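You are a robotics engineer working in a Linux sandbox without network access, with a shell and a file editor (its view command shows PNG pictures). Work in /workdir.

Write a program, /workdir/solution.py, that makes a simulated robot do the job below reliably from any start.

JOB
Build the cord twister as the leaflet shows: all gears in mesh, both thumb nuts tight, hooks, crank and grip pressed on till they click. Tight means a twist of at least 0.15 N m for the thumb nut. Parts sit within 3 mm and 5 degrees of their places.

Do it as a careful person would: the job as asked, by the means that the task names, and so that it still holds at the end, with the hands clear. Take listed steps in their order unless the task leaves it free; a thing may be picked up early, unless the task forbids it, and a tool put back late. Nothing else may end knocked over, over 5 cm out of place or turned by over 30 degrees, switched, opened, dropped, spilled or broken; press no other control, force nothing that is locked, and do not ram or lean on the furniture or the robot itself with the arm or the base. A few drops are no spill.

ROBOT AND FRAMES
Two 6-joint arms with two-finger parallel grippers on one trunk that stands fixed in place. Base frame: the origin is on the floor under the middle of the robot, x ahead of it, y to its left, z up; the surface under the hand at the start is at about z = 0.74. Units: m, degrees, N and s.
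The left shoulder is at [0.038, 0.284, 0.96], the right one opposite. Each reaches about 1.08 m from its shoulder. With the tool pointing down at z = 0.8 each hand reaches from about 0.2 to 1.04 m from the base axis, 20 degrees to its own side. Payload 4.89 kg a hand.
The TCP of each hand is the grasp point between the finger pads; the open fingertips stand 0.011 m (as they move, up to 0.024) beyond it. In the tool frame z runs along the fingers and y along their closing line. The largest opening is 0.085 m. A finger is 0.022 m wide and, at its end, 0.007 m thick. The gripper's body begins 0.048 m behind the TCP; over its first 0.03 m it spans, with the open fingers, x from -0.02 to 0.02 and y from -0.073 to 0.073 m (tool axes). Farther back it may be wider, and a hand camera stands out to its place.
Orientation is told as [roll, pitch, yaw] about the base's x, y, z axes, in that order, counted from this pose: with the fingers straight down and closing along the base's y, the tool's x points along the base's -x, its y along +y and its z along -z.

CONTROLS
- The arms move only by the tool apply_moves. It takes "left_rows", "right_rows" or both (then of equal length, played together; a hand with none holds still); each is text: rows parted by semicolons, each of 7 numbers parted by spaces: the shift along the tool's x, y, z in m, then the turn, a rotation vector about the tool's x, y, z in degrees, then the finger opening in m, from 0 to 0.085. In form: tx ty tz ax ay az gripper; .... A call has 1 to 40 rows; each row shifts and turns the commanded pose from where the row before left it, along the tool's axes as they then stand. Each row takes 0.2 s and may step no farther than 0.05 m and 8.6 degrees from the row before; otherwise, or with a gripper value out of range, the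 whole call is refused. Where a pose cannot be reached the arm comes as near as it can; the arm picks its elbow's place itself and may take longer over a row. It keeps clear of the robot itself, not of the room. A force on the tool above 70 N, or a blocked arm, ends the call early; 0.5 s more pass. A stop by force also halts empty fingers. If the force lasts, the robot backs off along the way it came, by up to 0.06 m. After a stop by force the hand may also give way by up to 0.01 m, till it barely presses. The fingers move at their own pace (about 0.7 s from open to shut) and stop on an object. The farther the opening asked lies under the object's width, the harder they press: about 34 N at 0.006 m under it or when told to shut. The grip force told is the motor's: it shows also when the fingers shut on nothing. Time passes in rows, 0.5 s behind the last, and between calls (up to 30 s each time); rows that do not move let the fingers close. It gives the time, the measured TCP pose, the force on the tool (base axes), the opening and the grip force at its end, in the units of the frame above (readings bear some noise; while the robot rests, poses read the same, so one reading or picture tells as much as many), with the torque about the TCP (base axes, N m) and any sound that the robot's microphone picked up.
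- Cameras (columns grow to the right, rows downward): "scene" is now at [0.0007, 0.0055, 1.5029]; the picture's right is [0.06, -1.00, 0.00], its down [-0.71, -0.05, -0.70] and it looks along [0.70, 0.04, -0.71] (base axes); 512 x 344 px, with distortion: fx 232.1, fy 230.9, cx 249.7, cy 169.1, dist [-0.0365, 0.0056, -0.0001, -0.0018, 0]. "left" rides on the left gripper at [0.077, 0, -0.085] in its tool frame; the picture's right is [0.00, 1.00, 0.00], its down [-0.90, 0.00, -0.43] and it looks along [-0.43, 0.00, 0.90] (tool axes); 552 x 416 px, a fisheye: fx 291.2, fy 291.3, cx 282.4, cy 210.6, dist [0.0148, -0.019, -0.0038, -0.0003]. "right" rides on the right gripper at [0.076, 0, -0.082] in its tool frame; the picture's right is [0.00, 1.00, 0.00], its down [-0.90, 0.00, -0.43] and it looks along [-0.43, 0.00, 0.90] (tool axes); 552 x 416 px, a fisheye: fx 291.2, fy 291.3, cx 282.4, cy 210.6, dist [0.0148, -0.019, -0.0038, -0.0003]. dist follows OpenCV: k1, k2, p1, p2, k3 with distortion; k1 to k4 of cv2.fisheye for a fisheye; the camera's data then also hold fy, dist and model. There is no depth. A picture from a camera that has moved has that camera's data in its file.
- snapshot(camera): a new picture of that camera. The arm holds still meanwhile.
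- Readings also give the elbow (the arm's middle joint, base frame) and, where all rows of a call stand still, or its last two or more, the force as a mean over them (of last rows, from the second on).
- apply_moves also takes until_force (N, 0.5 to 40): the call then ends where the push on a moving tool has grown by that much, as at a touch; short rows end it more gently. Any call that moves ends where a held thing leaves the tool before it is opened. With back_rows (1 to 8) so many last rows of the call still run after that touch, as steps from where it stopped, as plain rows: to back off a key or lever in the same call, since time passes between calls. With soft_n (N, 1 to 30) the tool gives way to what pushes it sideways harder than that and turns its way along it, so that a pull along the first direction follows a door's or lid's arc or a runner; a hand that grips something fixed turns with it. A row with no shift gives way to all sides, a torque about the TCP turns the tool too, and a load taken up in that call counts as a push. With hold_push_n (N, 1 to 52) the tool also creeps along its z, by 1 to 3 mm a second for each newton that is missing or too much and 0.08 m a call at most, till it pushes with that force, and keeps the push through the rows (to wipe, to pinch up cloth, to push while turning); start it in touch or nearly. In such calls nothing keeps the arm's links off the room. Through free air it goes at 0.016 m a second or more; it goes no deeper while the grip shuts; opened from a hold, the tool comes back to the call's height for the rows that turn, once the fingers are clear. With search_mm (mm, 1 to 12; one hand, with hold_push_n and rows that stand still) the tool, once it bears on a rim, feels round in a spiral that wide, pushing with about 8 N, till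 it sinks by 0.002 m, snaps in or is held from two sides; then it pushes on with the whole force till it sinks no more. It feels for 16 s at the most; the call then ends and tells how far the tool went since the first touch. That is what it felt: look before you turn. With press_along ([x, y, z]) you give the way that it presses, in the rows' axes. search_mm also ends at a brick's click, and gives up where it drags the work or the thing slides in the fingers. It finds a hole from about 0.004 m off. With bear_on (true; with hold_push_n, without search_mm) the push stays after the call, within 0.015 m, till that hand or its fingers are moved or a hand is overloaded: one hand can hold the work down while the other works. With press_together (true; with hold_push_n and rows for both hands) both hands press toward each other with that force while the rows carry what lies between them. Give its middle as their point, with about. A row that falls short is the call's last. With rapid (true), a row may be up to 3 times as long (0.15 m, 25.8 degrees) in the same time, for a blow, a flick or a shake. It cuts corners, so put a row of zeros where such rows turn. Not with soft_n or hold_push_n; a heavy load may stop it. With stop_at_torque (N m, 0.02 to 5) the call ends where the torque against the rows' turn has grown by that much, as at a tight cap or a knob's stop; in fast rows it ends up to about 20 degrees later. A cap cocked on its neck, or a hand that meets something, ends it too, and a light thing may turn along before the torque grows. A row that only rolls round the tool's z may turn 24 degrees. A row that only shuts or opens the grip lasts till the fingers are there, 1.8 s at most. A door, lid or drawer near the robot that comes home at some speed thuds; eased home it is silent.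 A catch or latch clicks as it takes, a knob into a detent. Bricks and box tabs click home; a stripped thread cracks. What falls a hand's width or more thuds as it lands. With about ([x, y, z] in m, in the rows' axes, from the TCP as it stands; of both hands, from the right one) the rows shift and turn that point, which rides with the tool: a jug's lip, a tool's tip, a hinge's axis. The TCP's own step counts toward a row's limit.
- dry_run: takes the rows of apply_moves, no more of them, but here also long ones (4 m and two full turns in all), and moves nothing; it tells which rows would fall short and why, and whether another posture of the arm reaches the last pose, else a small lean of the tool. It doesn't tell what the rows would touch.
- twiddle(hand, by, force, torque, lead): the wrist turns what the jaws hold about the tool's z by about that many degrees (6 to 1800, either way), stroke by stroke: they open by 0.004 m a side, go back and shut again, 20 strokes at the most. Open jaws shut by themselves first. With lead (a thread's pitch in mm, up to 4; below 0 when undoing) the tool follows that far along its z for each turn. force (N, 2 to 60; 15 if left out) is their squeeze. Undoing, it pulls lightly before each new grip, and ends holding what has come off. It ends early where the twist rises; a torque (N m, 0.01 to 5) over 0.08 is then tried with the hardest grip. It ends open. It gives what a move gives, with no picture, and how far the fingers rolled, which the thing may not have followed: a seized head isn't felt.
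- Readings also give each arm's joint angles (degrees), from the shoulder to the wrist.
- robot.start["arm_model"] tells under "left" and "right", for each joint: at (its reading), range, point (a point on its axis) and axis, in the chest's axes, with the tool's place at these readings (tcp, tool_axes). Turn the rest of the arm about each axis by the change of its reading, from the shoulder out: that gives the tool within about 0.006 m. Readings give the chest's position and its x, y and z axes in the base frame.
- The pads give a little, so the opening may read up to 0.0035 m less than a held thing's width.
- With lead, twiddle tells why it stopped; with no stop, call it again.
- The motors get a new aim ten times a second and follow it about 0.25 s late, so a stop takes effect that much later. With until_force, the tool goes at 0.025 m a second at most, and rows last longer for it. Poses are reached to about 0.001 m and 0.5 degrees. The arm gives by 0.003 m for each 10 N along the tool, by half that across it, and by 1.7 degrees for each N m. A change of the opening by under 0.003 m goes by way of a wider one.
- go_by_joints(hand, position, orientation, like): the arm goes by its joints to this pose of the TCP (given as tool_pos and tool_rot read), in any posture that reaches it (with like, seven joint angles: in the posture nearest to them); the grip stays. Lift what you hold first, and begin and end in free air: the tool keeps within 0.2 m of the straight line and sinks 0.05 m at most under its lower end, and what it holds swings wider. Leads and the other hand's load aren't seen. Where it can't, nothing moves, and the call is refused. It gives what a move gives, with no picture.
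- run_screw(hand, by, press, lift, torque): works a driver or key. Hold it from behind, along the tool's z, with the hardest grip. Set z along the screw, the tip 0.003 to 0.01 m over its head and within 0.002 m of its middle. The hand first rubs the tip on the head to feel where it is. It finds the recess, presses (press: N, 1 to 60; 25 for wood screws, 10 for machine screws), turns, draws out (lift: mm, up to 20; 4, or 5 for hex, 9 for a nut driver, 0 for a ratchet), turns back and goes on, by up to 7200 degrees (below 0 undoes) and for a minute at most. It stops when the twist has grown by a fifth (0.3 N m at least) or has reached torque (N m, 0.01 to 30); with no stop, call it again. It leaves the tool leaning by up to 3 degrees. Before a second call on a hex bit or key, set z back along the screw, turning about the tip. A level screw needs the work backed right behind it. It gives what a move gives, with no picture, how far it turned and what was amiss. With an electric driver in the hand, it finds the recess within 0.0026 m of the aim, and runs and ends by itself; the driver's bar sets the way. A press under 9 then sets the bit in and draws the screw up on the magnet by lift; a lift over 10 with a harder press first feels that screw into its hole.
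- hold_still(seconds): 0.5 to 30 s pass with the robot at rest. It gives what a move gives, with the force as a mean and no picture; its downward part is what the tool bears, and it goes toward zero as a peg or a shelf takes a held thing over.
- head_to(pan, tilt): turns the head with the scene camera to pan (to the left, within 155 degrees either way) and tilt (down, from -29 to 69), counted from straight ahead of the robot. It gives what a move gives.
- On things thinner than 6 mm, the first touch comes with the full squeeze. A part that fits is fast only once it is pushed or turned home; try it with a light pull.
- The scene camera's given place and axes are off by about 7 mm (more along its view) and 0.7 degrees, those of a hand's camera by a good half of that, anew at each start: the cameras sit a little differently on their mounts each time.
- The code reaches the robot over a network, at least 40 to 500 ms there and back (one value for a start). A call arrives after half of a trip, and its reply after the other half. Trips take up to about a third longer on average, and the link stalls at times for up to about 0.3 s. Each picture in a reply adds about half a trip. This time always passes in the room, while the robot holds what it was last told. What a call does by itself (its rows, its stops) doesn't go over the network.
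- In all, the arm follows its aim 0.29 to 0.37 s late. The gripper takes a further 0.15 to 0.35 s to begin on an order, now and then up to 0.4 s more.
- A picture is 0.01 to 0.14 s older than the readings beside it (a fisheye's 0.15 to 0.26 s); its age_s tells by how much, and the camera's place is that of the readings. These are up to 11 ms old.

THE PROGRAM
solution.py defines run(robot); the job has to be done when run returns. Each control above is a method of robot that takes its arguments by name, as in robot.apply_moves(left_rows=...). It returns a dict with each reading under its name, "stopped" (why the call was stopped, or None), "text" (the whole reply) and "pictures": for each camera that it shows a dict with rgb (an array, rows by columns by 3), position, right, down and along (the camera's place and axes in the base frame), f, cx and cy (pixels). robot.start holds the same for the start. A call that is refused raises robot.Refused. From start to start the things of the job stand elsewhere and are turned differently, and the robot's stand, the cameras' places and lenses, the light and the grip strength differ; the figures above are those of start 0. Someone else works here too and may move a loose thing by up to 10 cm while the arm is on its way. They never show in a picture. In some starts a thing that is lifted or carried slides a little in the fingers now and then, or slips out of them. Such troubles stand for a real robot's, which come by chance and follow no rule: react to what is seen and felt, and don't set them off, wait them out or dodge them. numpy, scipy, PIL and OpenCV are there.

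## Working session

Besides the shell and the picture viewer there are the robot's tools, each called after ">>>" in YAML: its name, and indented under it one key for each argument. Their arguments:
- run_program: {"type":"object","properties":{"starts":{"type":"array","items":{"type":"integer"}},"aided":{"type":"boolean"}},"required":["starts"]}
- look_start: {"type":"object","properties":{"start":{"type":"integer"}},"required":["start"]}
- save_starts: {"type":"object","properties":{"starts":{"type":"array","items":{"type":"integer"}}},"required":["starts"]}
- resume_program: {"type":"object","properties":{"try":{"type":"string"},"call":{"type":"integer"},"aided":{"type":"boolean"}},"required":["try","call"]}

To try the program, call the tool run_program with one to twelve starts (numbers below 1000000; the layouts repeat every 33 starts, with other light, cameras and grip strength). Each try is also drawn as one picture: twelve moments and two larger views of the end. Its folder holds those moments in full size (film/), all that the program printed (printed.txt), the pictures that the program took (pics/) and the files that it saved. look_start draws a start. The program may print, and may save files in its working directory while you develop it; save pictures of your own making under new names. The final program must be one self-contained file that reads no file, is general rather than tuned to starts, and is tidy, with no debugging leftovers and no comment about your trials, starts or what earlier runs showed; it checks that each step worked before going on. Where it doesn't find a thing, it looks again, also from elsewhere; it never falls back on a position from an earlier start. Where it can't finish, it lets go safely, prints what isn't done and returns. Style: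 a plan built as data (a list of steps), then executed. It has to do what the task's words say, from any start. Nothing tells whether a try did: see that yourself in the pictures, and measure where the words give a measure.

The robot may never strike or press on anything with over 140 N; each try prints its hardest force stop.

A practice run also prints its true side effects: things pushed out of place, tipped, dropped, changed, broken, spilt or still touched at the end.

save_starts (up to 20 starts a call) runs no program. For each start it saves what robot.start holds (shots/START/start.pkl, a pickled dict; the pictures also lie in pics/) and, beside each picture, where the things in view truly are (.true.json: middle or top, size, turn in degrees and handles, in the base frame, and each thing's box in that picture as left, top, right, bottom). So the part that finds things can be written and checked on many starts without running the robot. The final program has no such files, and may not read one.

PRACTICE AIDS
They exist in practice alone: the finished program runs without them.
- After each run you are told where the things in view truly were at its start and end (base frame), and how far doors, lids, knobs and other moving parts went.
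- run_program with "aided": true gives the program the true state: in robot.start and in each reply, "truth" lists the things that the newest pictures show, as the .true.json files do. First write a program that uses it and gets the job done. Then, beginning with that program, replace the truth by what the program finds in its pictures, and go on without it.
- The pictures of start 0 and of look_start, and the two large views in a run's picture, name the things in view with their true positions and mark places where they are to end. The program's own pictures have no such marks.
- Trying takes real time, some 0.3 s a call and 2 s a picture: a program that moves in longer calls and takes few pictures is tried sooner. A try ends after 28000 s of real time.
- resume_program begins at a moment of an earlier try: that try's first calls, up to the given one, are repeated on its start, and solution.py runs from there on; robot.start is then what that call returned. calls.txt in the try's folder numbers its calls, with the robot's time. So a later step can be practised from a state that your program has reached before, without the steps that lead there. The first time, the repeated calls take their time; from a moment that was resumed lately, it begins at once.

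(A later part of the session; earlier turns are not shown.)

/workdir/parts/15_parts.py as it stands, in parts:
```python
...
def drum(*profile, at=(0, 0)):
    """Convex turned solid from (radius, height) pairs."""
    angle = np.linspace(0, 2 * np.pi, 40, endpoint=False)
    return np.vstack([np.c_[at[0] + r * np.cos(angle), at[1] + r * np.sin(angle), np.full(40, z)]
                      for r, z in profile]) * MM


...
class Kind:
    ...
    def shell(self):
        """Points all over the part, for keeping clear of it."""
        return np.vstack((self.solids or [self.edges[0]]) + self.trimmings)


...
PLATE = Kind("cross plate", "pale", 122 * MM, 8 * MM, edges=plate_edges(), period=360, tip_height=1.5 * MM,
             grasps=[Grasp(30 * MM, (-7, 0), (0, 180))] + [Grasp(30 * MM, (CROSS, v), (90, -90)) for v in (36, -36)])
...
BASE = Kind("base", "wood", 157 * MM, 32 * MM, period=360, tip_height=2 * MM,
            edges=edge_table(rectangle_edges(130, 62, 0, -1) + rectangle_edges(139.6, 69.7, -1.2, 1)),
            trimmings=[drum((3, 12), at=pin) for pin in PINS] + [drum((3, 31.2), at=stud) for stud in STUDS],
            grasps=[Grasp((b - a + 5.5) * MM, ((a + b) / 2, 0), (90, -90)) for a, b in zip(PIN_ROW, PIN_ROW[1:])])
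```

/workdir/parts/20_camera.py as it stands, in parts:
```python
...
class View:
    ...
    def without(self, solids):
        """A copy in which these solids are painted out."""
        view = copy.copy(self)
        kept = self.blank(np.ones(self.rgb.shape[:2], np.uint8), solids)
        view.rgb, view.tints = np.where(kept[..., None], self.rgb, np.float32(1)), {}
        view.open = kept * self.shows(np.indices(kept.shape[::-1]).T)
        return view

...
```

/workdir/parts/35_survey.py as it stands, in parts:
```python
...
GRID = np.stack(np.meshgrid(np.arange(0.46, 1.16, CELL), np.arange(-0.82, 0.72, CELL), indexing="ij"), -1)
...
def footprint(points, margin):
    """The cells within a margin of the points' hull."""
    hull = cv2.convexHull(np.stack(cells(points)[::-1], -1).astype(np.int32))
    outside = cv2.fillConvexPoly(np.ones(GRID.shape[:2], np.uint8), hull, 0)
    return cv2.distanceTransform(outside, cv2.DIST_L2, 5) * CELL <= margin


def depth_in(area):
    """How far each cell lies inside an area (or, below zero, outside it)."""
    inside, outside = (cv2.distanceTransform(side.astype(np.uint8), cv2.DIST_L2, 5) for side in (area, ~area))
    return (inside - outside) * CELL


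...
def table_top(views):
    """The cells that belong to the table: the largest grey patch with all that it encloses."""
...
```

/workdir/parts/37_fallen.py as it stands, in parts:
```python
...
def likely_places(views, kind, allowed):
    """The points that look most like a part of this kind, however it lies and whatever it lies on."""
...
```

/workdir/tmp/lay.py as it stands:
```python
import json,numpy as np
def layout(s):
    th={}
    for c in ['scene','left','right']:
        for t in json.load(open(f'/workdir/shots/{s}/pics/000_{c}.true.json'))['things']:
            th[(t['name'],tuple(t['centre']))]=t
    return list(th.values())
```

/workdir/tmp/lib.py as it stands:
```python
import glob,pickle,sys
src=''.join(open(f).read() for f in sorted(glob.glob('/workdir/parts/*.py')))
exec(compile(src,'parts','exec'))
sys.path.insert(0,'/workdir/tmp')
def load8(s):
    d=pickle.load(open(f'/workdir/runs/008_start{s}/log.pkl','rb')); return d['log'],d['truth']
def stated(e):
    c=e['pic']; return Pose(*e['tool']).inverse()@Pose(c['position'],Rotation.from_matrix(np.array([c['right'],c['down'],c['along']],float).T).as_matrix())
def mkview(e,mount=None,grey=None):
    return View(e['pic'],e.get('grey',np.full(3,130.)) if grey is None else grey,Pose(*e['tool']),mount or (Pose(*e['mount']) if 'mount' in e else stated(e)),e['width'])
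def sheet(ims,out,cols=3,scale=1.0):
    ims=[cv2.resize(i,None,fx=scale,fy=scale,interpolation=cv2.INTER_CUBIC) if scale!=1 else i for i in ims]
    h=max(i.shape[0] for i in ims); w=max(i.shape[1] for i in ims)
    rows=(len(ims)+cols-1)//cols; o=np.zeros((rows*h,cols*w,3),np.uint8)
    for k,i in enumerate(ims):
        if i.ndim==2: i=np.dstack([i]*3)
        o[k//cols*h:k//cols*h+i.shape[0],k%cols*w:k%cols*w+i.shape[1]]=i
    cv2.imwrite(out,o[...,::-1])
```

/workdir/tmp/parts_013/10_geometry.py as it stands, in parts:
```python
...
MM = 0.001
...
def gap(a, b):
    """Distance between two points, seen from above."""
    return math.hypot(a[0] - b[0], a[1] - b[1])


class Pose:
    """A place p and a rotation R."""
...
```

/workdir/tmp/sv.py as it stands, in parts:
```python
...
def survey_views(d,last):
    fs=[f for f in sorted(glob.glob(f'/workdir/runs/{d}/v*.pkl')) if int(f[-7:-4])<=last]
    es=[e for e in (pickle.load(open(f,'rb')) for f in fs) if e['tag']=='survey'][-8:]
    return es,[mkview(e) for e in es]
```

```bash
cd /workdir/tmp; cat mk.sh dev2.py ed.py; echo ------; cat ds.py; echo -----; cat d2.py; echo ------; cat sv.py; echo -----; cat ov.py
```

```text
#!/bin/bash
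cd /workdir; if [ "$1" = final ]; then cat parts/*.py > solution.py; else cat parts/*.py tmp/dev2.py > solution.py; fi; python3 -m py_compile solution.py && wc -l solution.py


# ---- dev harness
import pickle, traceback
np.set_printoptions(precision=1,suppress=True,linewidth=200)
LOG=open('log.txt','w',buffering=1)
def mm(v): return np.round(np.array(v)*1000,1)
class Spy:
    def __init__(s,r): s.r=r; s.start=r.start; s.Refused=r.Refused; s.n=0; s.t=0; s.truth=None; s.f=open('texts.txt','w',buffering=1)
    def __getattr__(s,name):
        f=getattr(s.r,name)
        def call(**k):
            s.n+=1
            try: rep=f(**k)
            except s.Refused as e:
                say('REFUSED',name,str(e)[:200]); raise
            s.t=rep.get('time_s',s.t)
            if name!='snapshot':
                left='left_rows' in k or k.get('hand')=='left'
                s.f.write('#%d %s %s\n%s\n\n'%(s.n,name,{a:(b if not a.endswith('rows') else b.count(';')+1) for a,b in k.items() if a!='like'},'\n'.join(l for l in rep['text'].split('\n') if not any(w in l for w in ('joint','elbow','chest','head pan')) and not l.startswith('right_' if left else 'left_'))))
                h='left' if left else 'right'
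                odd=[l[:110] for l in rep['text'].split('\n') if l and not l.startswith(('left','right','time','chest','head pan','truth')) and 'changed by as much' not in l]
                if odd: say('   >',odd,np.array(rep[h+'_force']),mm(rep[h+'_width']))
            else: s.pic=rep['pictures'][k['camera']]; s.truth=rep.get('truth')
            return rep
        return call
SPY=None; BLD=None
def say(*a): print('%4d %4.0f'%(SPY.n,SPY.t),*a,file=LOG)
def pk(p): return None if p is None else (p.p,p.R)
_look=Arm.look
def look(self):
    v=_look(self); b=BLD; import sys
    e=dict(tag=sys._getframe(1).f_code.co_name,hand=self.hand,pic=self.robot.pic,tool=pk(self.tool),aim=pk(self.aim),width=self.width,mount=pk(self.mount),grey=self.grey,truth=self.robot.truth,call=self.robot.n,
           base=b.bench.base and pk(b.bench.base.pose),load=b.load and (b.load.thing.kind.name,pk(b.load.as_taken),pk(b.load.in_hand)),fitted={PLAN.index(k):pk(p) for k,p in b.bench.fitted.items()},step=len(b.done),loose=[(t.kind.name,pk(t.pose)) for t in b.bench.loose])
    pickle.dump(e,open('v%03d.pkl'%self.robot.n,'wb'))
    return v
Arm.look=look
import sys
_refine=refine
def refine(view,kind,guess,*a,**k):
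    pose,q=_refine(view,kind,guess,*a,**k); who=sys._getframe(1).f_code.co_name
    if who in ('see_base','fit','see_on_pin'):
        d=(pose.p-guess.p)@(view[0].tool.R if who=='fit' else np.eye(3))
        say('   ',{'fit':'inhand'}.get(who,who),kind.name,mm(d),'yaw %.1f tilt %.1f q %.2f'%(wrap(pose.yaw-guess.yaw),pose.tilt,q))
    return pose,q
_locate=locate
def locate(view,kind,guess,*a,**k):
    pose,q=_locate(view,kind,guess,*a,**k)
    if sys._getframe(1).f_code.co_name=='take': say('    sight',kind.name,mm(pose.p-guess.p),'q %.2f'%q)
    return pose,q
_calibrate=calibrate
def calibrate(*a):
    r=_calibrate(*a); say('cal',mm(r[0].p),mm(r[1].p),'%.1f q %.2f'%(r[1].yaw,r[2])); return r
def wrapm(name,before=None,after=None):
    f=getattr(Builder,name)
    def g(self,*a,**k):
        if before: say(*before(self,*a))
        try: r=f(self,*a,**k)
        except Trouble as t:
            if not getattr(t,'said',0): say('TROUBLE',t); t.said=1
            raise
        if after: say(*after(self,r,*a))
        return r
    setattr(Builder,name,g)
wrapm('fit',lambda b,s:('STEP',PLAN.index(s),s.kind.name))
wrapm('survey',None,lambda b,r:('SURVEY',len(b.bench.loose),[(t.kind.name[-5:],int(t.pose.p[0]*1000),int(t.pose.p[1]*1000)) for t in b.bench.loose]))
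wrapm('take',lambda b,h:(' take',h.arm.hand,h.thing.kind.name,mm(h.thing.pose.p),'twist %.0f lean %d merit %.1f'%(h.arm.twist(h.tool()),h.lean,h.merit)),lambda b,r,h:('    held',mm(h.in_hand.p),mm(h.arm.width),h.arm.reply[h.arm.hand+'_grasp_force']))
wrapm('set_down',None,lambda b,r,*a:(' set down',mm(b.bench.loose[-1].pose.p)))
wrapm('lower',None,lambda b,r,s,g:(' lower',r,mm(b.busy.tool.p-g.p),'twist %.0f'%b.busy.twist(g)))
wrapm('check_seated',None,lambda b,r,s:(' seated',r and (mm(r[0]),round(r[1],2))))
wrapm('press',lambda b,f:('    press',f))
_run=run
def run(robot):
    global SPY
    SPY=Spy(robot); init=Builder.__init__
    def init2(self,r):
        global BLD
        init(self,r); BLD=self
    Builder.__init__=init2
    try: _run(SPY)
    except Exception:
        say(traceback.format_exc()); print(traceback.format_exc()[-400:])
    say('END')
import glob
def sub(f,a,b):
    f=glob.glob('/workdir/parts/'+f+'*')[0] if not f.startswith('/') else f
    s=open(f).read(); assert s.count(a)==1,(f,a,s.count(a)); open(f,'w').write(s.replace(a,b))
------
exec(open('/workdir/tmp/sv.py').read())
import re
def cases():
    out=[]
    for d in sorted(glob.glob('/workdir/runs/014_start*')):
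        L=open(d+'/log.txt').read().split('\n')
        for i,l in enumerate(L):
            if 'INSPECT' in l:
                n=int(l.split()[0]); m=[x for x in L[:i] if 'DROP' in x][-1]
                name=re.search(r'DROP (.*) step',m).group(1); P=np.array(re.search(r' at \[(.*?)\]',m).group(1).split(),float)/1000
                out.append(dict(d=d,n=n,kind=KINDS[name],P=P,tilt=int(re.search(r'tilt (\d+)',m).group(1)),id=d.split('start')[1]+':%d'%n))
    return out
def cviews(c):
    r=[ld(c['d'],c['n']-k) for k in (6,4,2,0)]; return [x[0] for x in r],[x[1] for x in r]
def crop(e,v,P,h=36,sc=2.5,im=None):
    im=cv2.resize(e['pic']['rgb'],None,fx=sc,fy=sc,interpolation=cv2.INTER_CUBIC) if im is None else im
    x,y=(v.project(P)*sc).astype(int); H=int(h*sc); im=cv2.copyMakeBorder(im,H,H,H,H,0); x=np.clip(x,0,im.shape[1]-2*H); y=np.clip(y,0,im.shape[0]-2*H)
    return np.ascontiguousarray(im[y:y+2*H,x:x+2*H][::-1,::-1])
-----
exec(open('/workdir/tmp/ds.py').read())
import time
ims=[]; C=cases(); part=int(sys.argv[1]); out=[]
for c in C[part::2]:
    if len(sys.argv)>2 and not any(a in c['kind'].name or a==c['id'] for a in sys.argv[2:]): continue
    es,vs=cviews(c); K=c['kind']; e=es[0]; base=Pose(*e['base'])
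    known=[Thing(KINDS[n],Pose(*p)) for n,p in e['loose'][:-1]]+[Thing(PLAN[k].kind,base@Pose(*p)) for k,p in e['fitted'].items()]
    sol=[t.pose(s) for t in known if t.kind.tint==K.tint and K is not PLATE for s in t.kind.solids]
    ws=[v.without(sol) for v in vs]; t0=time.time(); rng=np.random.default_rng(c['n'])
    near=Pose(c['P']+(*rng.uniform(-.008,.008,2),-.007))
    if K is PLATE:
        tr=[t for t in e['truth'] if t['name']==K.name][0]; near=Pose(near.p,turn((0,0,tr['yaw']+3)))
    pose,q=pose_in_space(ws,K,near)
    mid=pose((0,0,K.height/2)) if K is not CRANK else pose((.0106,0,.01))
    print(c['id'],K.name,'true',c['tilt'],'fit %.0f q %.2f err'%(pose.tilt,q),np.round((mid-c['P'])*1000,1),'cue %.2f flipped %.2f t %.0f'%(right_way_round(ws,K,pose),right_way_round(ws,K,pose@Pose((0,0,.0135 if K is HOOK else K.height),turn((180,0,0)))),time.time()-t0),'' if abs(pose.tilt-c['tilt'])<8 else 'BAD',flush=True)
    out.append((c['id'],pose.p,pose.R))
pickle.dump(out,open(f'/workdir/tmp/fits{part}.pkl','wb'))
------
# replay a logged survey: tmp/sv.py DIR lastcall
exec(open('/workdir/tmp/ovl.py').read())
def survey_views(d,last):
    fs=[f for f in sorted(glob.glob(f'/workdir/runs/{d}/v*.pkl')) if int(f[-7:-4])<=last]
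    es=[e for e in (pickle.load(open(f,'rb')) for f in fs) if e['tag']=='survey'][-8:]
    return es,[mkview(e) for e in es]
-----
exec(open('/workdir/tmp/ovl.py').read())
if 1:
    cols=int(sys.argv[2]); sc=float(sys.argv[3]); ims=[]
    for n in sys.argv[4:]:
        d=sys.argv[1]
        if ':' in n: s,n=n.split(':'); d=f'{d}_start{s}'
        e,v=ld(d,int(n)); im=cv2.resize(e['pic']['rgb'],None,fx=sc,fy=sc,interpolation=cv2.INTER_CUBIC)
        if not os.environ.get('RAW'):
            if e.get('base'): draw(im,v,BASE,Pose(*e['base']),sc)
            if e.get('load'): draw(im,v,KINDS[e['load'][0]],v.tool@Pose(*e['load'][1]),sc)
        if os.environ.get('CROP'): a,b,c,dd=(int(int(x)*sc) for x in os.environ['CROP'].split(',')); im=im[b:dd,a:c]
        im=np.ascontiguousarray(im[::-1,::-1]); cv2.putText(im,f"{d[-7:]} {n} {e['tag']}",(5,20),0,0.6,(0,255,0),2); ims.append(im)
    sheet(ims,'/workdir/tmp/m.png',cols)
```

```bash
cd /workdir/tmp; cat mock.py; echo ------; cat exp_drop.py; ls /workdir/runs | tail -30
```

```text
# a kinematic stand-in with drawn pictures, to shake out logic errors
exec(open('/workdir/tmp/lib.py').read())
from lay import layout
import copy,time,io,contextlib
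np.set_printoptions(precision=3,suppress=True,linewidth=200)
KINDS={k.name:k for k in (IDLER,HOOK_GEAR,LARGE_GEAR,SPACER,NUT,HOOK,CRANK,GRIP,PLATE)}
COL={IDLER:(170,30,35),HOOK_GEAR:(200,160,25),LARGE_GEAR:(30,70,160),SPACER:(30,30,32),NUT:(38,38,40),HOOK:(150,150,150),CRANK:(35,120,55),GRIP:(170,30,35),PLATE:(200,180,135)}
class Refused(Exception): pass
class Mock:
    Refused=Refused
    def __init__(s,n,events=()):
        s.rng=np.random.default_rng(n); st=pickle.load(open(f'/workdir/shots/{n}/start.pkl','rb')); s.start=st; s.t=0; s.calls=0; s.notes=[]; s.events=list(events); s.n=n
        s.things=[]; s.on={}; s.turns={}
        for t in layout(n):
            p=Pose.flat(*t['centre'][:2],TABLE,t['yaw'])
            if t['name']=='twister base': s.base=Thing(BASE,p.raised(SHEET_HEIGHT))
            elif t['name']=='cross plate': s.things.append(Thing(PLATE,p.raised(.016))); s.rest=Thing(PLATE_REST,p)
            else: s.things.append(Thing(KINDS[t['name']],p))
        for k in KINDS.values():
            while sum(t.kind is k for t in s.things)<sum(x.kind is k for x in PLAN):
                p=Pose.flat(s.rng.uniform(.6,1.0),s.rng.uniform(-.55,.05),TABLE,s.rng.uniform(0,360))
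                if s.free(p.p,.05): s.things.append(Thing(k,p))
        s.front=min(.575,min(t.pose.p[0] for t in s.things)-.01)
        s.geo={h:Arm(s,h) for h in ('left','right')}
        s.cmd={h:a.tool for h,a in s.geo.items()}; s.tool=dict(s.cmd); s.w={h:.085 for h in s.geo}; s.held={h:None for h in s.geo}
        s.mount={h:a.mount.nudged(s.rng.normal(0,1,6)*(2,2,4,.3,.3,.3)) for h,a in s.geo.items()}
        s.rays={}; s.minclear=(1,None); s.picks=0; s.shots=0
        for h in s.geo: st['pictures'][h]['rgb']=s.render(h)
    def free(s,p,m,skip=None):
        return not footprint(s.base.shell(),m)[cells(p)] and all(np.linalg.norm(t.shell()[:,:2]-p[:2],axis=1).min()>m for t in s.things+[s.rest] if t is not skip)
    def render(s,h):
        pic=s.start['pictures'][h]; big=dict(pic); big.update(rgb=np.zeros((2,2,3)),f=pic['f']*2,fy=pic['fy']*2,cx=pic['cx']*2+.5,cy=pic['cy']*2+.5)
        v=View(big,1,s.tool[h],s.mount[h],s.w[h]); H,W=pic['rgb'].shape[:2]; im=np.full((2*H,2*W,3),(175,160,140),np.uint8)
        def poly(corners,c):
            pts=np.vstack([np.linspace(a,b,40) for a,b in zip(corners,np.roll(corners,-1,0))]); cv2.fillPoly(im,[np.round(v.project(pts)*16).astype(np.int32)],c,shift=4)
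        def solid(p,c): cv2.fillConvexPoly(im,cv2.convexHull(np.round(v.project(p)*16).astype(np.int32)),c,shift=4)
        rect=lambda a,b,z,u=0:np.array([(u+a,b,z),(u-a,b,z),(u-a,-b,z),(u+a,-b,z)])*MM
        def box(pose,a,b,z0,z1,c,u=0):
            lo,hi=pose(rect(a,b,z0,u)),pose(rect(a,b,z1,u))
            for k in range(4): poly(np.array([lo[k-1],lo[k],hi[k],hi[k-1]]),c)
            poly(hi,c)
        poly(np.array([(s.front,-.7,TABLE),(1.3,-.7,TABLE),(1.3,.6,TABLE),(s.front,.6,TABLE)]),(126,128,131))
        box(s.rest.pose,95,22,0,16,(170,150,115))
        b=s.base.pose; box(b,139.6,69.7,-21.8,-1.2,(180,140,95)); poly(b(rect(130,62,0)),(140,140,141))
        for pin in PINS+STUDS: solid(b(drum((2.7,0),(2.7,12 if pin in PINS else 31),at=pin)),(95,95,95))
        held=[x[0] for x in s.held.values() if x]
        for t in sorted(s.things,key=lambda t:(t in held,round(t.pose.p[2],3),-np.linalg.norm(t.pose.p-v.eye.p))):
            if t.kind is PLATE:
                under=im.copy(); box(t.pose,121,15,0,8,COL[PLATE]); box(t.pose,15,52,0,8,COL[PLATE],25)
                for pin in PINS+STUDS: solid(t.pose(drum((8.55 if pin in PINS else 3.45,8),at=pin)),(110,105,95))
            else:
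                for x in t.kind.solids: solid(t.pose(x),COL[t.kind])
                if t.kind is HOOK: solid(t.pose(drum((10.5,13.5))),(205,205,205))
        for x in gripper_solids(s.w[h]): solid(s.tool[h](x),(45,43,42))
        im=cv2.GaussianBlur(cv2.resize(im,(W,H),interpolation=cv2.INTER_AREA),(0,0),.6)
        return np.clip(im+s.rng.normal(0,1.5,im.shape),0,255).astype(np.uint8)
    def reply(s,stopped=None,text=''):
        s.calls+=1; s.t+=.8; r=dict(stopped=stopped,text=text,time_s=s.t)
        for h in s.geo:
            r[h+'_tool_pos']=s.tool[h].p.copy(); r[h+'_tool_rot']=Rotation.from_matrix(s.tool[h].R@TOOL_DOWN).as_euler('xyz',degrees=True); r[h+'_width']=s.w[h]; r[h+'_joint angles']=[0]*7; r[h+'_force']=[0,0,0]; r[h+'_grasp_force']=0
        return r
    def snapshot(s,camera):
        s.shots+=1; r=s.reply(); r['pictures']={camera:dict(s.start['pictures'][camera],rgb=s.render(camera))}; return r
    def seat(s,st): return s.base.pose((*(np.array(st.spot)*MM),st.level*MM)) if st.kind is not GRIP else [t for t in s.things if t.kind is CRANK][0].pose((.025,0,.012))
    def floor(s,t):
        if t.kind is BASE: return t.pose.p[2],None
        for st in PLAN:
            if st.kind is t.kind and st not in s.on and gap(s.seat(st),t.pose.p)<.008:
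                z=s.seat(st)[2]
                return (z+(THREAD_START if st.kind is NUT else 0),st) if gap(s.seat(st),t.pose.p)<.0009 else (z+st.entry*MM,None)
        return (TABLE+.016 if t.kind is PLATE and gap(t.pose.p,s.rest.pose.p)<.02 else TABLE),None
    def shift_base(s,new):
        d=new@s.base.pose.inverse(); s.base.pose=new
        for t in s.on.values(): t.pose=d@t.pose
    def put(s,h,pose):
        s.cmd[h]=pose; s.tool[h]=pose; force=0; sound=''
        if s.held[h]:
            t,ih=s.held[h]; p=pose@ih
            if t is s.base: s.shift_base(Pose.flat(*p.p[:2],TABLE+SHEET_HEIGHT,p.yaw))
            else:
                before=t.pose.p[2]; t.pose=p; z,st=s.floor(t); d=z-p.p[2]
                if 0<d<.006: s.tool[h]=pose.raised(d); t.pose=p.raised(d); force=d*3300
                if st and st.finish=='click' and before-z>.001>=t.pose.p[2]-z: sound='heard: snap'
        own=s.held[h][0] if s.held[h] else None; tool=s.tool[h]
        for t in s.things+[s.base,s.rest]:
            if t is own or gap(t.pose.p,tool.p)>.25: continue
            c=clearance(tool,s.w[h],s.w[h],t.shell())
            inside=gap(t.pose.p,tool((0,0,.024)))<.02 or t.kind in (PLATE,BASE) and c>-.004
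            if c<.001 and not inside: s.notes.append(f'call {s.calls}: hand {c*1000:.1f} from {t.kind.name}')
            if own and t is not s.base and t not in s.on.values() and not (own.kind is PLATE and t is s.rest) and not (own is s.base and t in s.on.values()):
                a,b=own.shell()[::3],t.shell()[::3]
                if a[:,2].min()-(.02 if own is s.base else 0)<b[:,2].max() and np.linalg.norm(a[:,None,:2]-b[None,:,:2],axis=2).min()<.004: s.notes.append(f'call {s.calls}: {own.kind.name} hits {t.kind.name}')
        o='left' if h=='right' else 'right'
        if gap(tool.p,s.tool[o].p)<.25: s.notes.append(f'call {s.calls}: hands near')
        return force,sound
    def grip(s,h,w):
        if s.held[h]:
            if w>s.w[h]+.001:
                t=s.held[h][0]; s.held[h]=None; s.w[h]=w
                if t is not s.base:
                    z,st=s.floor(t)
                    if t.pose.p[2]-z>.002: s.notes.append(f'{t.kind.name} dropped {t.pose.p[2]-z:.3f}')
                    t.pose=Pose.flat(*t.pose.p[:2],z,t.pose.yaw)
                    if st:
                        s.on[st]=t
                        if st.mate and st.kind.period:
                            m=s.on[st.mate]; ph=bearing(t.pose.p-m.pose.p); na,nb=360/m.kind.period,360/t.kind.period
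                            e=wrap(ph+180-(180-na*(ph-m.pose.yaw))/nb-t.pose.yaw,t.kind.period)
                            if abs(e)>3: s.notes.append(f'mesh off {e:.1f}')
                        if st.kind.period==360 and abs(wrap(t.pose.yaw-s.base.pose.yaw))>1: s.notes.append(f'{st.kind.name} yaw off')
            return
        if w<s.w[h]:
            for t in s.things+[s.base]:
                for g in t.kind.grasps:
                    q=s.tool[h].inverse()(t.pose((g.spot[0]*MM,g.spot[1]*MM,t.kind.tip_height)))
                    if abs(q[0])<.011 and abs(q[1])<.006 and abs(q[2]-.024)<.006 and w<g.width<s.w[h] and t not in s.on.values():
                        s.held[h]=(t,(s.tool[h].inverse()@t.pose).shifted((0,-q[1],0))); s.w[h]=g.width; s.picks+=1; return
        s.w[h]=w
    def happen(s,h):
        for e in list(s.events):
            if e(s,h): s.events.remove(e)
    def apply_moves(s,left_rows=None,right_rows=None,until_force=None,hold_push_n=None,search_mm=None):
        h='left' if left_rows else 'right'; rows=np.array([r.split() for r in (left_rows or right_rows).split(';')],float); text=''
        if len(rows)>40 or np.linalg.norm(rows[:,:3],axis=1).max()>.05 or np.linalg.norm(rows[:,3:6],axis=1).max()>8.6 or rows[:,6].max()>.085: raise Refused('rows')
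        if hold_push_n:
            t=s.held[h][0]; st=min((x for x in PLAN if x.kind is t.kind),key=lambda x:gap(s.seat(x),t.pose.p)); d=s.seat(st)-t.pose.p; s.t+=5; s.notes.append('search' if search_mm else 'push')
            if search_mm and gap(d,(0,0))<.004: text=s.put(h,s.tool[h].shifted(d+UP*THREAD_START*(st.kind is NUT)))[1]
            s.cmd[h]=s.tool[h]; return s.reply('sank',text)
        for r in rows:
            pose=s.cmd[h]@Pose(r[:3],turn(r[3:6])); s.t+=max(.2,np.linalg.norm(r[:3])/.025 if until_force else 0)
            if s.geo[h].spare_reach(pose)<0 or abs(s.geo[h].twist(pose))>175: s.notes.append(f'call {s.calls}: short {pose.p} {s.geo[h].twist(pose):.0f}'); return s.reply(None,'falls short')
            f,snd=s.put(h,pose); text+=snd; s.grip(h,r[6]); s.happen(h)
            if until_force and f>until_force: s.cmd[h]=s.tool[h]; return s.reply('force',text)
        return s.reply(None,text)
    def go_by_joints(s,hand,position,orientation,like):
        pose=Pose(position,Rotation.from_euler('xyz',orientation,degrees=True).as_matrix()@TOOL_DOWN)
        if s.geo[hand].spare_reach(pose)<0: s.notes.append('gbj refused'); raise Refused('reach')
        s.put(hand,pose); s.t+=.4; return s.reply()
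    def twiddle(s,hand,by,force,torque,lead):
        t=min((t for t in s.things if t.kind is NUT),key=lambda t:gap(t.pose.p,s.tool[hand].p)); s.t+=66; s.w[hand]=.039
        if gap(t.pose.p,s.tool[hand].p)>.01: s.w[hand]=0; return s.reply('the grip shut on nothing')
        z=s.base.pose.p[2]+.0175; t.pose=t.pose.at_level(max(z,t.pose.p[2]-.0025))
        return s.reply('the twist at the wrist rose to the torque asked for' if t.pose.p[2]<=z+1e-6 else None)
def mover(kind,dist=.08):
    def e(s,h):
        for t in ([s.base] if kind is BASE else s.things):
            if t.kind is kind and t not in s.on.values() and not s.held[h] and gap(t.pose.p,s.tool[h].p)<.05 and s.tool[h].p[2]<.89 and s.picks>0 or t is s.base and s.picks==4:
                for _ in range(200):
                    a=s.rng.uniform(0,7); p=t.pose.shifted(dist*np.array([math.cos(a),math.sin(a),0]))
                    if kind is BASE:
                        if not any(footprint(p(BASE.shell()),.01)[cells(x.shell())].any() for x in s.things+[s.rest] if x not in s.on.values() and x.pose.p[2]<.76): s.shift_base(p); return True
                    elif s.free(p.p,.04,t) and .59<p.p[0]<1.02: t.pose=p; return True
                return True
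    return e
def slipper(kind,out):
    def e(s,h):
        if s.held[h] and s.held[h][0].kind is kind and s.held[h][0].pose.p[2]>.785:
            t,ih=s.held[h]
            if out: s.held[h]=None; s.w[h]=0; t.pose=Pose.flat(*t.pose.p[:2]+.01,TABLE,t.pose.yaw)
            else: s.held[h]=(t,Pose((.002,0,.003))@Pose((0,0,.02),turn((0,4,0)))@Pose((0,0,-.02))@ih)
            return True
    return e
if __name__=='__main__':
    ev=os.environ.get('EV') if (os:=__import__('os')) else None
    for n in map(int,sys.argv[1:]):
        t0=time.time(); m=Mock(n,eval(ev) if ev else ()); b0=m.base.pose.p.copy()
        try: run(m)
        except Exception:
            import traceback; traceback.print_exc()
        seen=[]; [seen.append(x) for x in m.notes if x.split(':')[-1][:6]+x[-8:] not in [y.split(':')[-1][:6]+y[-8:] for y in seen] or ':' not in x]
        print(f'== {n}: on {len(m.on)} picks {m.picks} shots {m.shots} calls {m.calls} sim {m.t:.0f} base moved {m.base.pose.p[:2]-b0[:2]} cpu {time.time()-t0:.0f}',seen[:14],flush=True)
------

# ---- drop experiment
def _run(robot):
    b=Builder(robot); seed=int(abs(robot.start['left_tool_pos'][0])*1e4); rng=np.random.default_rng(seed)
    b.survey(); nfit=NFIT[int(round(abs(robot.start['head pan, tilt'][0])*10))%len(NFIT)] if 0 else None
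    key=round(robot.start['left_tool_pos'][0],4); nfit=NFIT.get(key,0); say('NFIT',nfit)
    for step in PLAN[:nfit]: b.carry_out(step)
    bench=b.bench; things=list(bench.loose); rng.shuffle(things); things.sort(key=lambda t:t.kind is PLATE); onbase=0
    for thing in things:
        try:
            holds=[h for h in bench.holds(thing,thing.kind.grasps[:1],[0]) if h.merit>0]
            if not holds: continue
            hold=b.best(holds,thing); arm=hold.arm; b.take(hold)
            if onbase<3 and rng.random()<(0.5 if nfit else 0.25) or thing.kind is PLATE:
                target=bench.base.pose((rng.uniform(-.11,.11),rng.uniform(-.05,.05),0)); onbase+=1
            else:
                target=bench.free_place(hold,keep_out=footprint(thing.shell(),.05)|~footprint(np.array([(.68,-.5),(.68,.45),(.95,.45),(.95,-.5)]),0)).p
            level=bench.carry_level(); b.go(Leg(arm.aim.at_level(level),step=.02,rest=1))
            d=(target-arm.aim.p)*(1,1,0); L=np.linalg.norm(d); d/=L; step=rng.choice([.045,.022])
            pre=max(0.001,L-step*3); b.load=None
            arm.move(Leg(arm.aim.shifted(d*pre),step=step),Leg(arm.aim.shifted(d*(pre+4*step)),hold.grasp.width+.012,step=step,rest=3))
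            arm.set_aim(arm.drawn_in(arm.aim.raised(.08))); arm.look()
            c=[t for t in robot.truth if t['name']==thing.kind.name and not any(gap(t['centre'],o.pose.p)<.004 and o.kind is thing.kind for o in bench.things())]
            if not c: say('DROP',thing.kind.name,'not seen'); continue
            t=min(c,key=lambda t:gap(t['centre'],target)); P=np.array(t['centre'])
            say('DROP',thing.kind.name,'step',step,'target',mm(target),'at',mm(P),'tilt',t['tilt'],t['foot_top_z'],'onbase',bool(footprint(bench.base.shell(),0)[cells(P)]))
            bench.loose.append(Thing(thing.kind,Pose((P[0],P[1],max(TABLE,t['foot_top_z'][0])))))
            if t['tilt']>3 or t['foot_top_z'][0]>.745 or rng.random()<.25:
                arm.opening=WIDE
                for k,yaw in enumerate((-120,-40,40,120)):
                    axes=tool_axes(arm.azimuth(Pose(P,TOOL_DOWN))+yaw)
                    pose=Pose(P-axes@(arm.mount.p+.21*np.array([-.42,0,.907])),axes)
                    pose=arm.drawn_in(pose.at_level(max(pose.p[2],bench.carry_level())))
                    b.go(Leg(pose,rest=2)); inspect_(arm)
                say('INSPECT',thing.kind.name,mm(P))
        except Trouble as t: say('skip',t); b.load=None
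    bench.fitted=dict(bench.fitted); b.survey()
def inspect_(arm): arm.look()
NFIT={0.6496: 0, 0.5502: 0, 0.5229: 3, 0.6434: 8, 0.6577: 9, 0.5304: 0}
006_start0
007_start0
007_start1
007_start3
008_start0
008_start12
008_start2
008_start4
008_start6
008_start9
009_start0
010_start0
011_start0
012_start0
013_start1
013_start10
013_start12
013_start16
013_start2
013_start3
013_start4
013_start6
013_start7
013_start9
014_start0
014_start11
014_start13
014_start14
014_start5
014_start8
```

```bash
cd /workdir/runs; grep -n "TROUBLE" 013_*/log.txt | cut -c1-140; cat ../tmp/ovl.py; cat ../tmp/lib.py; cat 013_start1/printed.txt; ls 013_start1 | head -20
```

```text
013_start1/log.txt:104: 184  311 TROUBLE the fingers met something over the base
013_start1/log.txt:107: 204  337 TROUBLE no spacer is seen within reach
013_start12/log.txt:1:  22   26 TROUBLE the base is not seen
013_start12/log.txt:144: 292  515 TROUBLE the thumb nut slipped from the fingers
013_start12/log.txt:213: 436 1079 TROUBLE the cord hook slipped from the fingers
013_start16/log.txt:149: 257  581 TROUBLE the thumb nut is not where it was
013_start2/log.txt:29:  91  182 TROUBLE the hook gear is not where it was
013_start4/log.txt:23:  78  140 TROUBLE the hook gear is not where it was
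013_start4/log.txt:123: 257  475 TROUBLE no spacer is seen within reach
013_start4/log.txt:146: 321  601 TROUBLE the cross plate slipped from the fingers
013_start6/log.txt:69: 150  275 TROUBLE the hook gear is not where it was
013_start6/log.txt:142: 297  574 TROUBLE the cross plate slipped from the fingers
013_start6/log.txt:147: 322  622 TROUBLE the cross plate is not where it was
013_start6/log.txt:152: 347  674 TROUBLE the cross plate is not where it was
013_start6/log.txt:157: 372  722 TROUBLE the cross plate is not where it was
013_start6/log.txt:162: 397  772 TROUBLE the cross plate is not where it was
013_start6/log.txt:167: 422  823 TROUBLE the cross plate is not where it was
013_start6/log.txt:172: 447  874 TROUBLE the cross plate is not where it was
013_start6/log.txt:177: 472  923 TROUBLE the cross plate is not where it was
013_start6/log.txt:182: 497  970 TROUBLE the cross plate is not where it was
013_start6/log.txt:187: 522 1016 TROUBLE the cross plate is not where it was
013_start7/log.txt:160: 271  850 TROUBLE the cord hook is not where it was
013_start9/log.txt:21:  71  142 TROUBLE the hook gear slipped from the fingers
# overlay: tmp/ov.py DIR cols scale n...
exec(open('/workdir/tmp/lib.py').read())
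import os
KINDS={k.name:k for k in (IDLER,HOOK_GEAR,LARGE_GEAR,SPACER,NUT,HOOK,CRANK,GRIP,PLATE,BASE)}
def ld(d,n):
    if not d.startswith('/'): d=glob.glob(f'/workdir/runs/{d}')[0]
    e=pickle.load(open(f'{d}/v{n:03d}.pkl','rb')); return e,mkview(e)
def draw(im,v,kind,pose,sc,behind=()):
    pts,px,nr,real=m=match_edges(v,kind,pose,2,behind)
    if len(pts):
        for a,r in zip(v.project(pose(pts))[::2],(real&(np.abs(((v.project(pose(pts))-px)*nr).sum(1))<1))[::2]): cv2.circle(im,tuple(((a+.5)*sc).astype(int)),1,(0,255,0) if r else (255,0,255),-1)
import glob,pickle,sys
src=''.join(open(f).read() for f in sorted(glob.glob('/workdir/parts/*.py')))
exec(compile(src,'parts','exec'))
sys.path.insert(0,'/workdir/tmp')
def load8(s):
    d=pickle.load(open(f'/workdir/runs/008_start{s}/log.pkl','rb')); return d['log'],d['truth']
def stated(e):
    c=e['pic']; return Pose(*e['tool']).inverse()@Pose(c['position'],Rotation.from_matrix(np.array([c['right'],c['down'],c['along']],float).T).as_matrix())
def mkview(e,mount=None,grey=None):
    return View(e['pic'],e.get('grey',np.full(3,130.)) if grey is None else grey,Pose(*e['tool']),mount or (Pose(*e['mount']) if 'mount' in e else stated(e)),e['width'])
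def sheet(ims,out,cols=3,scale=1.0):
    ims=[cv2.resize(i,None,fx=scale,fy=scale,interpolation=cv2.INTER_CUBIC) if scale!=1 else i for i in ims]
    h=max(i.shape[0] for i in ims); w=max(i.shape[1] for i in ims)
    rows=(len(ims)+cols-1)//cols; o=np.zeros((rows*h,cols*w,3),np.uint8)
    for k,i in enumerate(ims):
        if i.ndim==2: i=np.dstack([i]*3)
        o[k//cols*h:k//cols*h+i.shape[0],k%cols*w:k%cols*w+i.shape[1]]=i
    cv2.imwrite(out,o[...,::-1])
spacer: the fingers met something over the base
spacer: no spacer is seen within reach
The cord twister is built.
calls.txt
film
film.png
log.txt
pics
printed.txt
solution.py
texts.txt
v005.pkl
v007.pkl
v009.pkl
v011.pkl
v016.pkl
v018.pkl
v020.pkl
v022.pkl
v025.pkl
v027.pkl
v029.pkl
v031.pkl
```

```bash
cd /workdir/tmp; cat > lp.py <<'EOF'
exec(open('/workdir/tmp/ds.py').read())
import time
def truths(es):
    out=[]
    for e in es:
        for t in e['truth']:
            if t['name'] in KINDS and not any(o['name']==t['name'] and np.linalg.norm(np.subtract(o['centre'],t['centre']))<.006 for o in out): out.append(t)
    return out
for s in sys.argv[1:]:
    es,vs=survey_views(f'014_start{s}',9999); T=truths(es); base=Pose(*es[-1]['base'])
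    top=table_top(vs); table=top|footprint(base(BASE.shell()),.02)&footprint(GRID[top],0)
    fitted=[base@Pose(*p) for p in es[-1]['fitted'].values()]
    for t in T:
        K=KINDS[t['name']]; P=np.array(t['centre'])
        if K is BASE or (t['tilt']<3 and t['foot_top_z'][0]<.745) or (t['tilt']<3 and any(gap(P,f.p)<.004 or K is PLATE and gap(P,f.p)<.02 for f in fitted)): continue
        sol=[np.array(o['centre'])+drum((KINDS[o['name']].radius/MM+3,-KINDS[o['name']].height/MM/2),(KINDS[o['name']].radius/MM+3,KINDS[o['name']].height/MM/2)) for o in T if o is not t and KINDS[o['name']].tint==K.tint]
        t0=time.time(); pl=likely_places([v.without(sol) for v in vs],K,depth_in(table)>-.006)
        print(s,K.name,'tilt',t['tilt'],'z %.0f'%(t['foot_top_z'][0]*1000-740),np.round(P*1000),[(round(gap(p.p,P)*1000),round(p.p[2]*1000-740)) for p in pl],'t %.0f'%(time.time()-t0),flush=True)
EOF
(OMP_NUM_THREADS=1 python3 lp.py 0 5 8 > lp0.txt 2>&1 &  OMP_NUM_THREADS=1 python3 lp.py 11 13 14 > lp1.txt 2>&1; wait); cat lp0.txt lp1.txt
```

```text
0 large gear tilt 9 z -2 [806. 281. 759.] [(12, 16), (414, 46), (33, 46)] t 2
0 hook gear tilt 129 z -20 [722. 169. 752.] [(5, 0), (122, 16), (939, 46)] t 3
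0 hook gear tilt 0 z 22 [735.   1. 777.] [(1, 16), (281, 16), (777, 46)] t 3
0 cross plate tilt 0 z 22 [834.  69. 766.] [(5, 16)] t 18
0 thumb nut tilt 180 z 0 [ 815. -373.  747.] [(1, 0), (39, 46), (471, 16)] t 4
0 cord hook tilt 0 z 22 [749.  32. 781.] [(74, 0), (107, 16), (4, 30)] t 3
0 cord hook tilt 0 z 22 [ 748. -120.  781.] [(204, 0), (238, 16), (143, 0)] t 3
0 crank tilt 167 z -8 [ 846. -257.  747.] [(9, 0), (373, 0), (382, 0)] t 3
0 crank grip tilt 93 z -2 [760. 111. 749.] [(5, 0), (165, 0), (552, 46)] t 4
5 hook gear tilt 129 z -19 [850. 318. 752.] [(9, 16), (1117, 46), (1154, 16)] t 3
5 spacer tilt 0 z 21 [705. -97. 766.] [(318, 16), (377, 16), (1, 16)] t 3
5 cross plate tilt 0 z 16 [932. 150. 760.] [(1, 16)] t 16
5 thumb nut tilt 180 z 0 [ 857. -466.  747.] [(1, 0), (597, 16), (432, 46)] t 3
5 cord hook tilt 90 z -4 [ 689. -368.  751.] [(558, 30), (10, 16), (537, 16)] t 3
8 spacer tilt 0 z 22 [ 801. -107.  767.] [(214, 16), (246, 16), (200, 16)] t 3
8 cross plate tilt 7 z -1 [870. 119. 760.] [(1, 16)] t 16
8 thumb nut tilt 0 z 22 [809. -20. 769.] [(1, 16), (133, 16), (114, 16)] t 3
8 thumb nut tilt 180 z 0 [ 707. -432.  747.] [(1, 0), (554, 16), (538, 16)] t 3
8 cord hook tilt 90 z -2 [ 733. -207.  751.] [(350, 16), (14, 16), (340, 16)] t 3
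8 cord hook tilt 90 z -4 [ 923. -266.  751.] [(14, 16), (383, 16), (359, 16)] t 3
8 cord hook tilt 90 z -3 [ 822. -409.  751.] [(12, 16), (525, 16), (506, 16)] t 3
11 cross plate tilt 0 z 16 [948.  99. 760.] [(1, 16)] t 15
11 thumb nut tilt 51 z 15 [ 813. -252.  773.] [(4, 16), (559, 16), (580, 46)] t 4
11 cord hook tilt 90 z -1 [ 778. -422.  750.] [(194, 16), (233, 16), (188, 16)] t 4
11 cord hook tilt 90 z -4 [ 774. -398.  750.] [(171, 16), (209, 16), (164, 16)] t 4
13 thumb nut tilt 180 z 22 [826.  24. 769.] [(2, 16), (671, 30), (657, 0)] t 3
13 thumb nut tilt 180 z 0 [ 845. -489.  747.] [(1, 0), (174, 30), (1162, 0)] t 3
13 cord hook tilt 90 z -3 [ 764. -335.  751.] [(1108, 30), (346, 16), (12, 16)] t 3
13 cord hook tilt 90 z -3 [ 849. -222.  751.] [(975, 30), (226, 16), (14, 16)] t 3
13 cord hook tilt 90 z -4 [ 704. -405.  751.] [(1193, 30), (429, 16), (13, 16)] t 3
13 crank tilt 167 z -8 [ 814. -389.  747.] [(9, 0), (24, 46), (951, 46)] t 3
13 crank grip tilt 87 z -4 [ 792. -187.  749.] [(1, 0), (961, 0), (236, 30)] t 3
14 hook gear tilt 129 z -20 [767. 321. 752.] [(10, 16), (446, 0), (409, 30)] t 3
14 cross plate tilt 9 z 11 [827.  -1. 774.] [(8, 30)] t 16
14 thumb nut tilt 180 z 0 [ 787. -331.  747.] [(3, 0), (407, 16), (393, 16)] t 3
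14 cord hook tilt 0 z 22 [836. -60. 781.] [(656, 16), (600, 46), (627, 46)] t 3
14 cord hook tilt 90 z -4 [ 889. -165.  751.] [(9, 16), (539, 16), (489, 46)] t 3
```

```bash
cd /workdir/runs; for a in "12 292" "12 436" "4 321" "6 297" "9 71"; do set -- $a; n=$(grep -n "slipped" 013_start$1/log.txt | awk -F: -v c=$2 '$2+0==c{print $1}'); sed -n "$((n-4)),$((n+1))p" 013_start$1/log.txt | cut -c1-260; grep -A7 "^#$2 " 013_start$1/texts.txt | grep -E "^#|tool_pos"; echo; done
```

```text
 283  498  take right thumb nut [ 745.2 -331.   740. ] twist 0 lean 0 merit 10.0
 288  506     sight thumb nut [1.  0.3 0. ] q 0.94
 291  512     held [-1.   0.  25.3] 25.6 33.7
 292  515    > ['stopped in row 13 (right hand): the held thing left the tool; the commanded pose is now the measured one'] [-0.5 -1.6  0.4] 0.1
 292  515 TROUBLE the thumb nut slipped from the fingers
 312  539 SURVEY 8 [('b nut', 987, -146), ('b nut', 770, -229), (' grip', 684, -286), (' hook', 860, -162), (' hook', 905, -167), (' hook', 884, -371), ('crank', 681, 9), (' hook', 792, -257)]
#292 apply_moves {'right_rows': 17}
right_tool_pos: [0.805, -0.1141, 0.842]

 427 1061  take right cord hook [ 905.  -167.9  740. ] twist 0 lean 0 merit 10.0
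 432 1071     sight top of a cord hook [ 1.1 -0.   0. ] q 0.95
 435 1077     held [-0.6  0.  26.3] 20.6 32.7
 436 1079    > ['stopped in row 8 (right hand): the held thing left the tool; the commanded pose is now the measured one'] [-0.2 -1.  -0.6] 0.0
 436 1079 TROUBLE the cord hook slipped from the fingers
 456 1104 SURVEY 5 [(' grip', 684, -286), (' hook', 884, -371), (' hook', 732, -301), ('crank', 681, 10), (' hook', 906, -167)]
#436 apply_moves {'right_rows': 15}
right_tool_pos: [0.9061, -0.1683, 0.8655]

 312  581  take right cross plate [809.7 -19.6 740. ] twist -19 lean 0 merit 9.9
 317  593     sight cross plate [-0.4 -0.3  0. ] q 1.00
 320  598     held [-7.6 -0.  24.7] 29.8 38.8
 321  601    > ['stopped in row 9 (right hand): the held thing left the tool; the commanded pose is now the measured one'] [0.  0.7 0.9] 0.2
 321  601 TROUBLE the cross plate slipped from the fingers
 341  625 SURVEY 9 [('plate', 809, -19), ('b nut', 749, -346), ('b nut', 633, -157), (' grip', 643, -229), (' hook', 865, -360), (' hook', 929, -345), ('crank', 745, -393), (' hook', 687, -319), (' hook', 718, -471)]
#321 apply_moves {'right_rows': 9}
right_tool_pos: [0.7905, -0.1218, 0.8428]

 288  553  take right cross plate [ 720.4 -159.9  740. ] twist -85 lean 0 merit 9.5
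 293  564     sight cross plate [-1.   0.3  0. ] q 1.00
 296  570     held [ 7.9 -0.  25.5] 30.2 37.1
 297  574    > ['stopped in row 18 (right hand): the held thing left the tool; the commanded pose is now the measured one'] [ 0.2  1.  -0.5] 0.0
 297  574 TROUBLE the cross plate slipped from the fingers
 317  602 SURVEY 9 [('plate', 765, -173), ('b nut', 913, -308), ('b nut', 859, -429), (' hook', 784, -414), (' hook', 680, -244), (' hook', 1000, 32), (' hook', 946, -447), (' grip', 756, -563), ('crank', 733, -458)]
#297 apply_moves {'right_rows': 26}
right_tool_pos: [0.7979, -0.1507, 0.8414]

  64  129  take right hook gear [702.1 -46.2 740. ] twist 0 lean 0 merit 10.0
  67  133     sight hook gear [-1.3  0.6  0. ] q 0.96
  70  140     held [-0.3  0.  35.6] 15.7 23.1
  71  142    > ['stopped in row 9 (right hand): the held thing left the tool; the commanded pose is now the measured one'] [-1.2  2.   1.1] 0.2
  71  142 TROUBLE the hook gear slipped from the fingers
  91  171 SURVEY 16 [('plate', 966, 161), ('pacer', 843, -363), (' hook', 794, -337), (' grip', 708, -646), (' hook', 1025, -281), (' hook', 948, -396), (' gear', 832, 263), (' hook', 944, -478), ('b nut', 667, -263), (' gear', 693, -43), ('crank', 1017, -146)
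#71 apply_moves {'right_rows': 11}
right_tool_pos: [0.7313, -0.0726, 0.8435]
```

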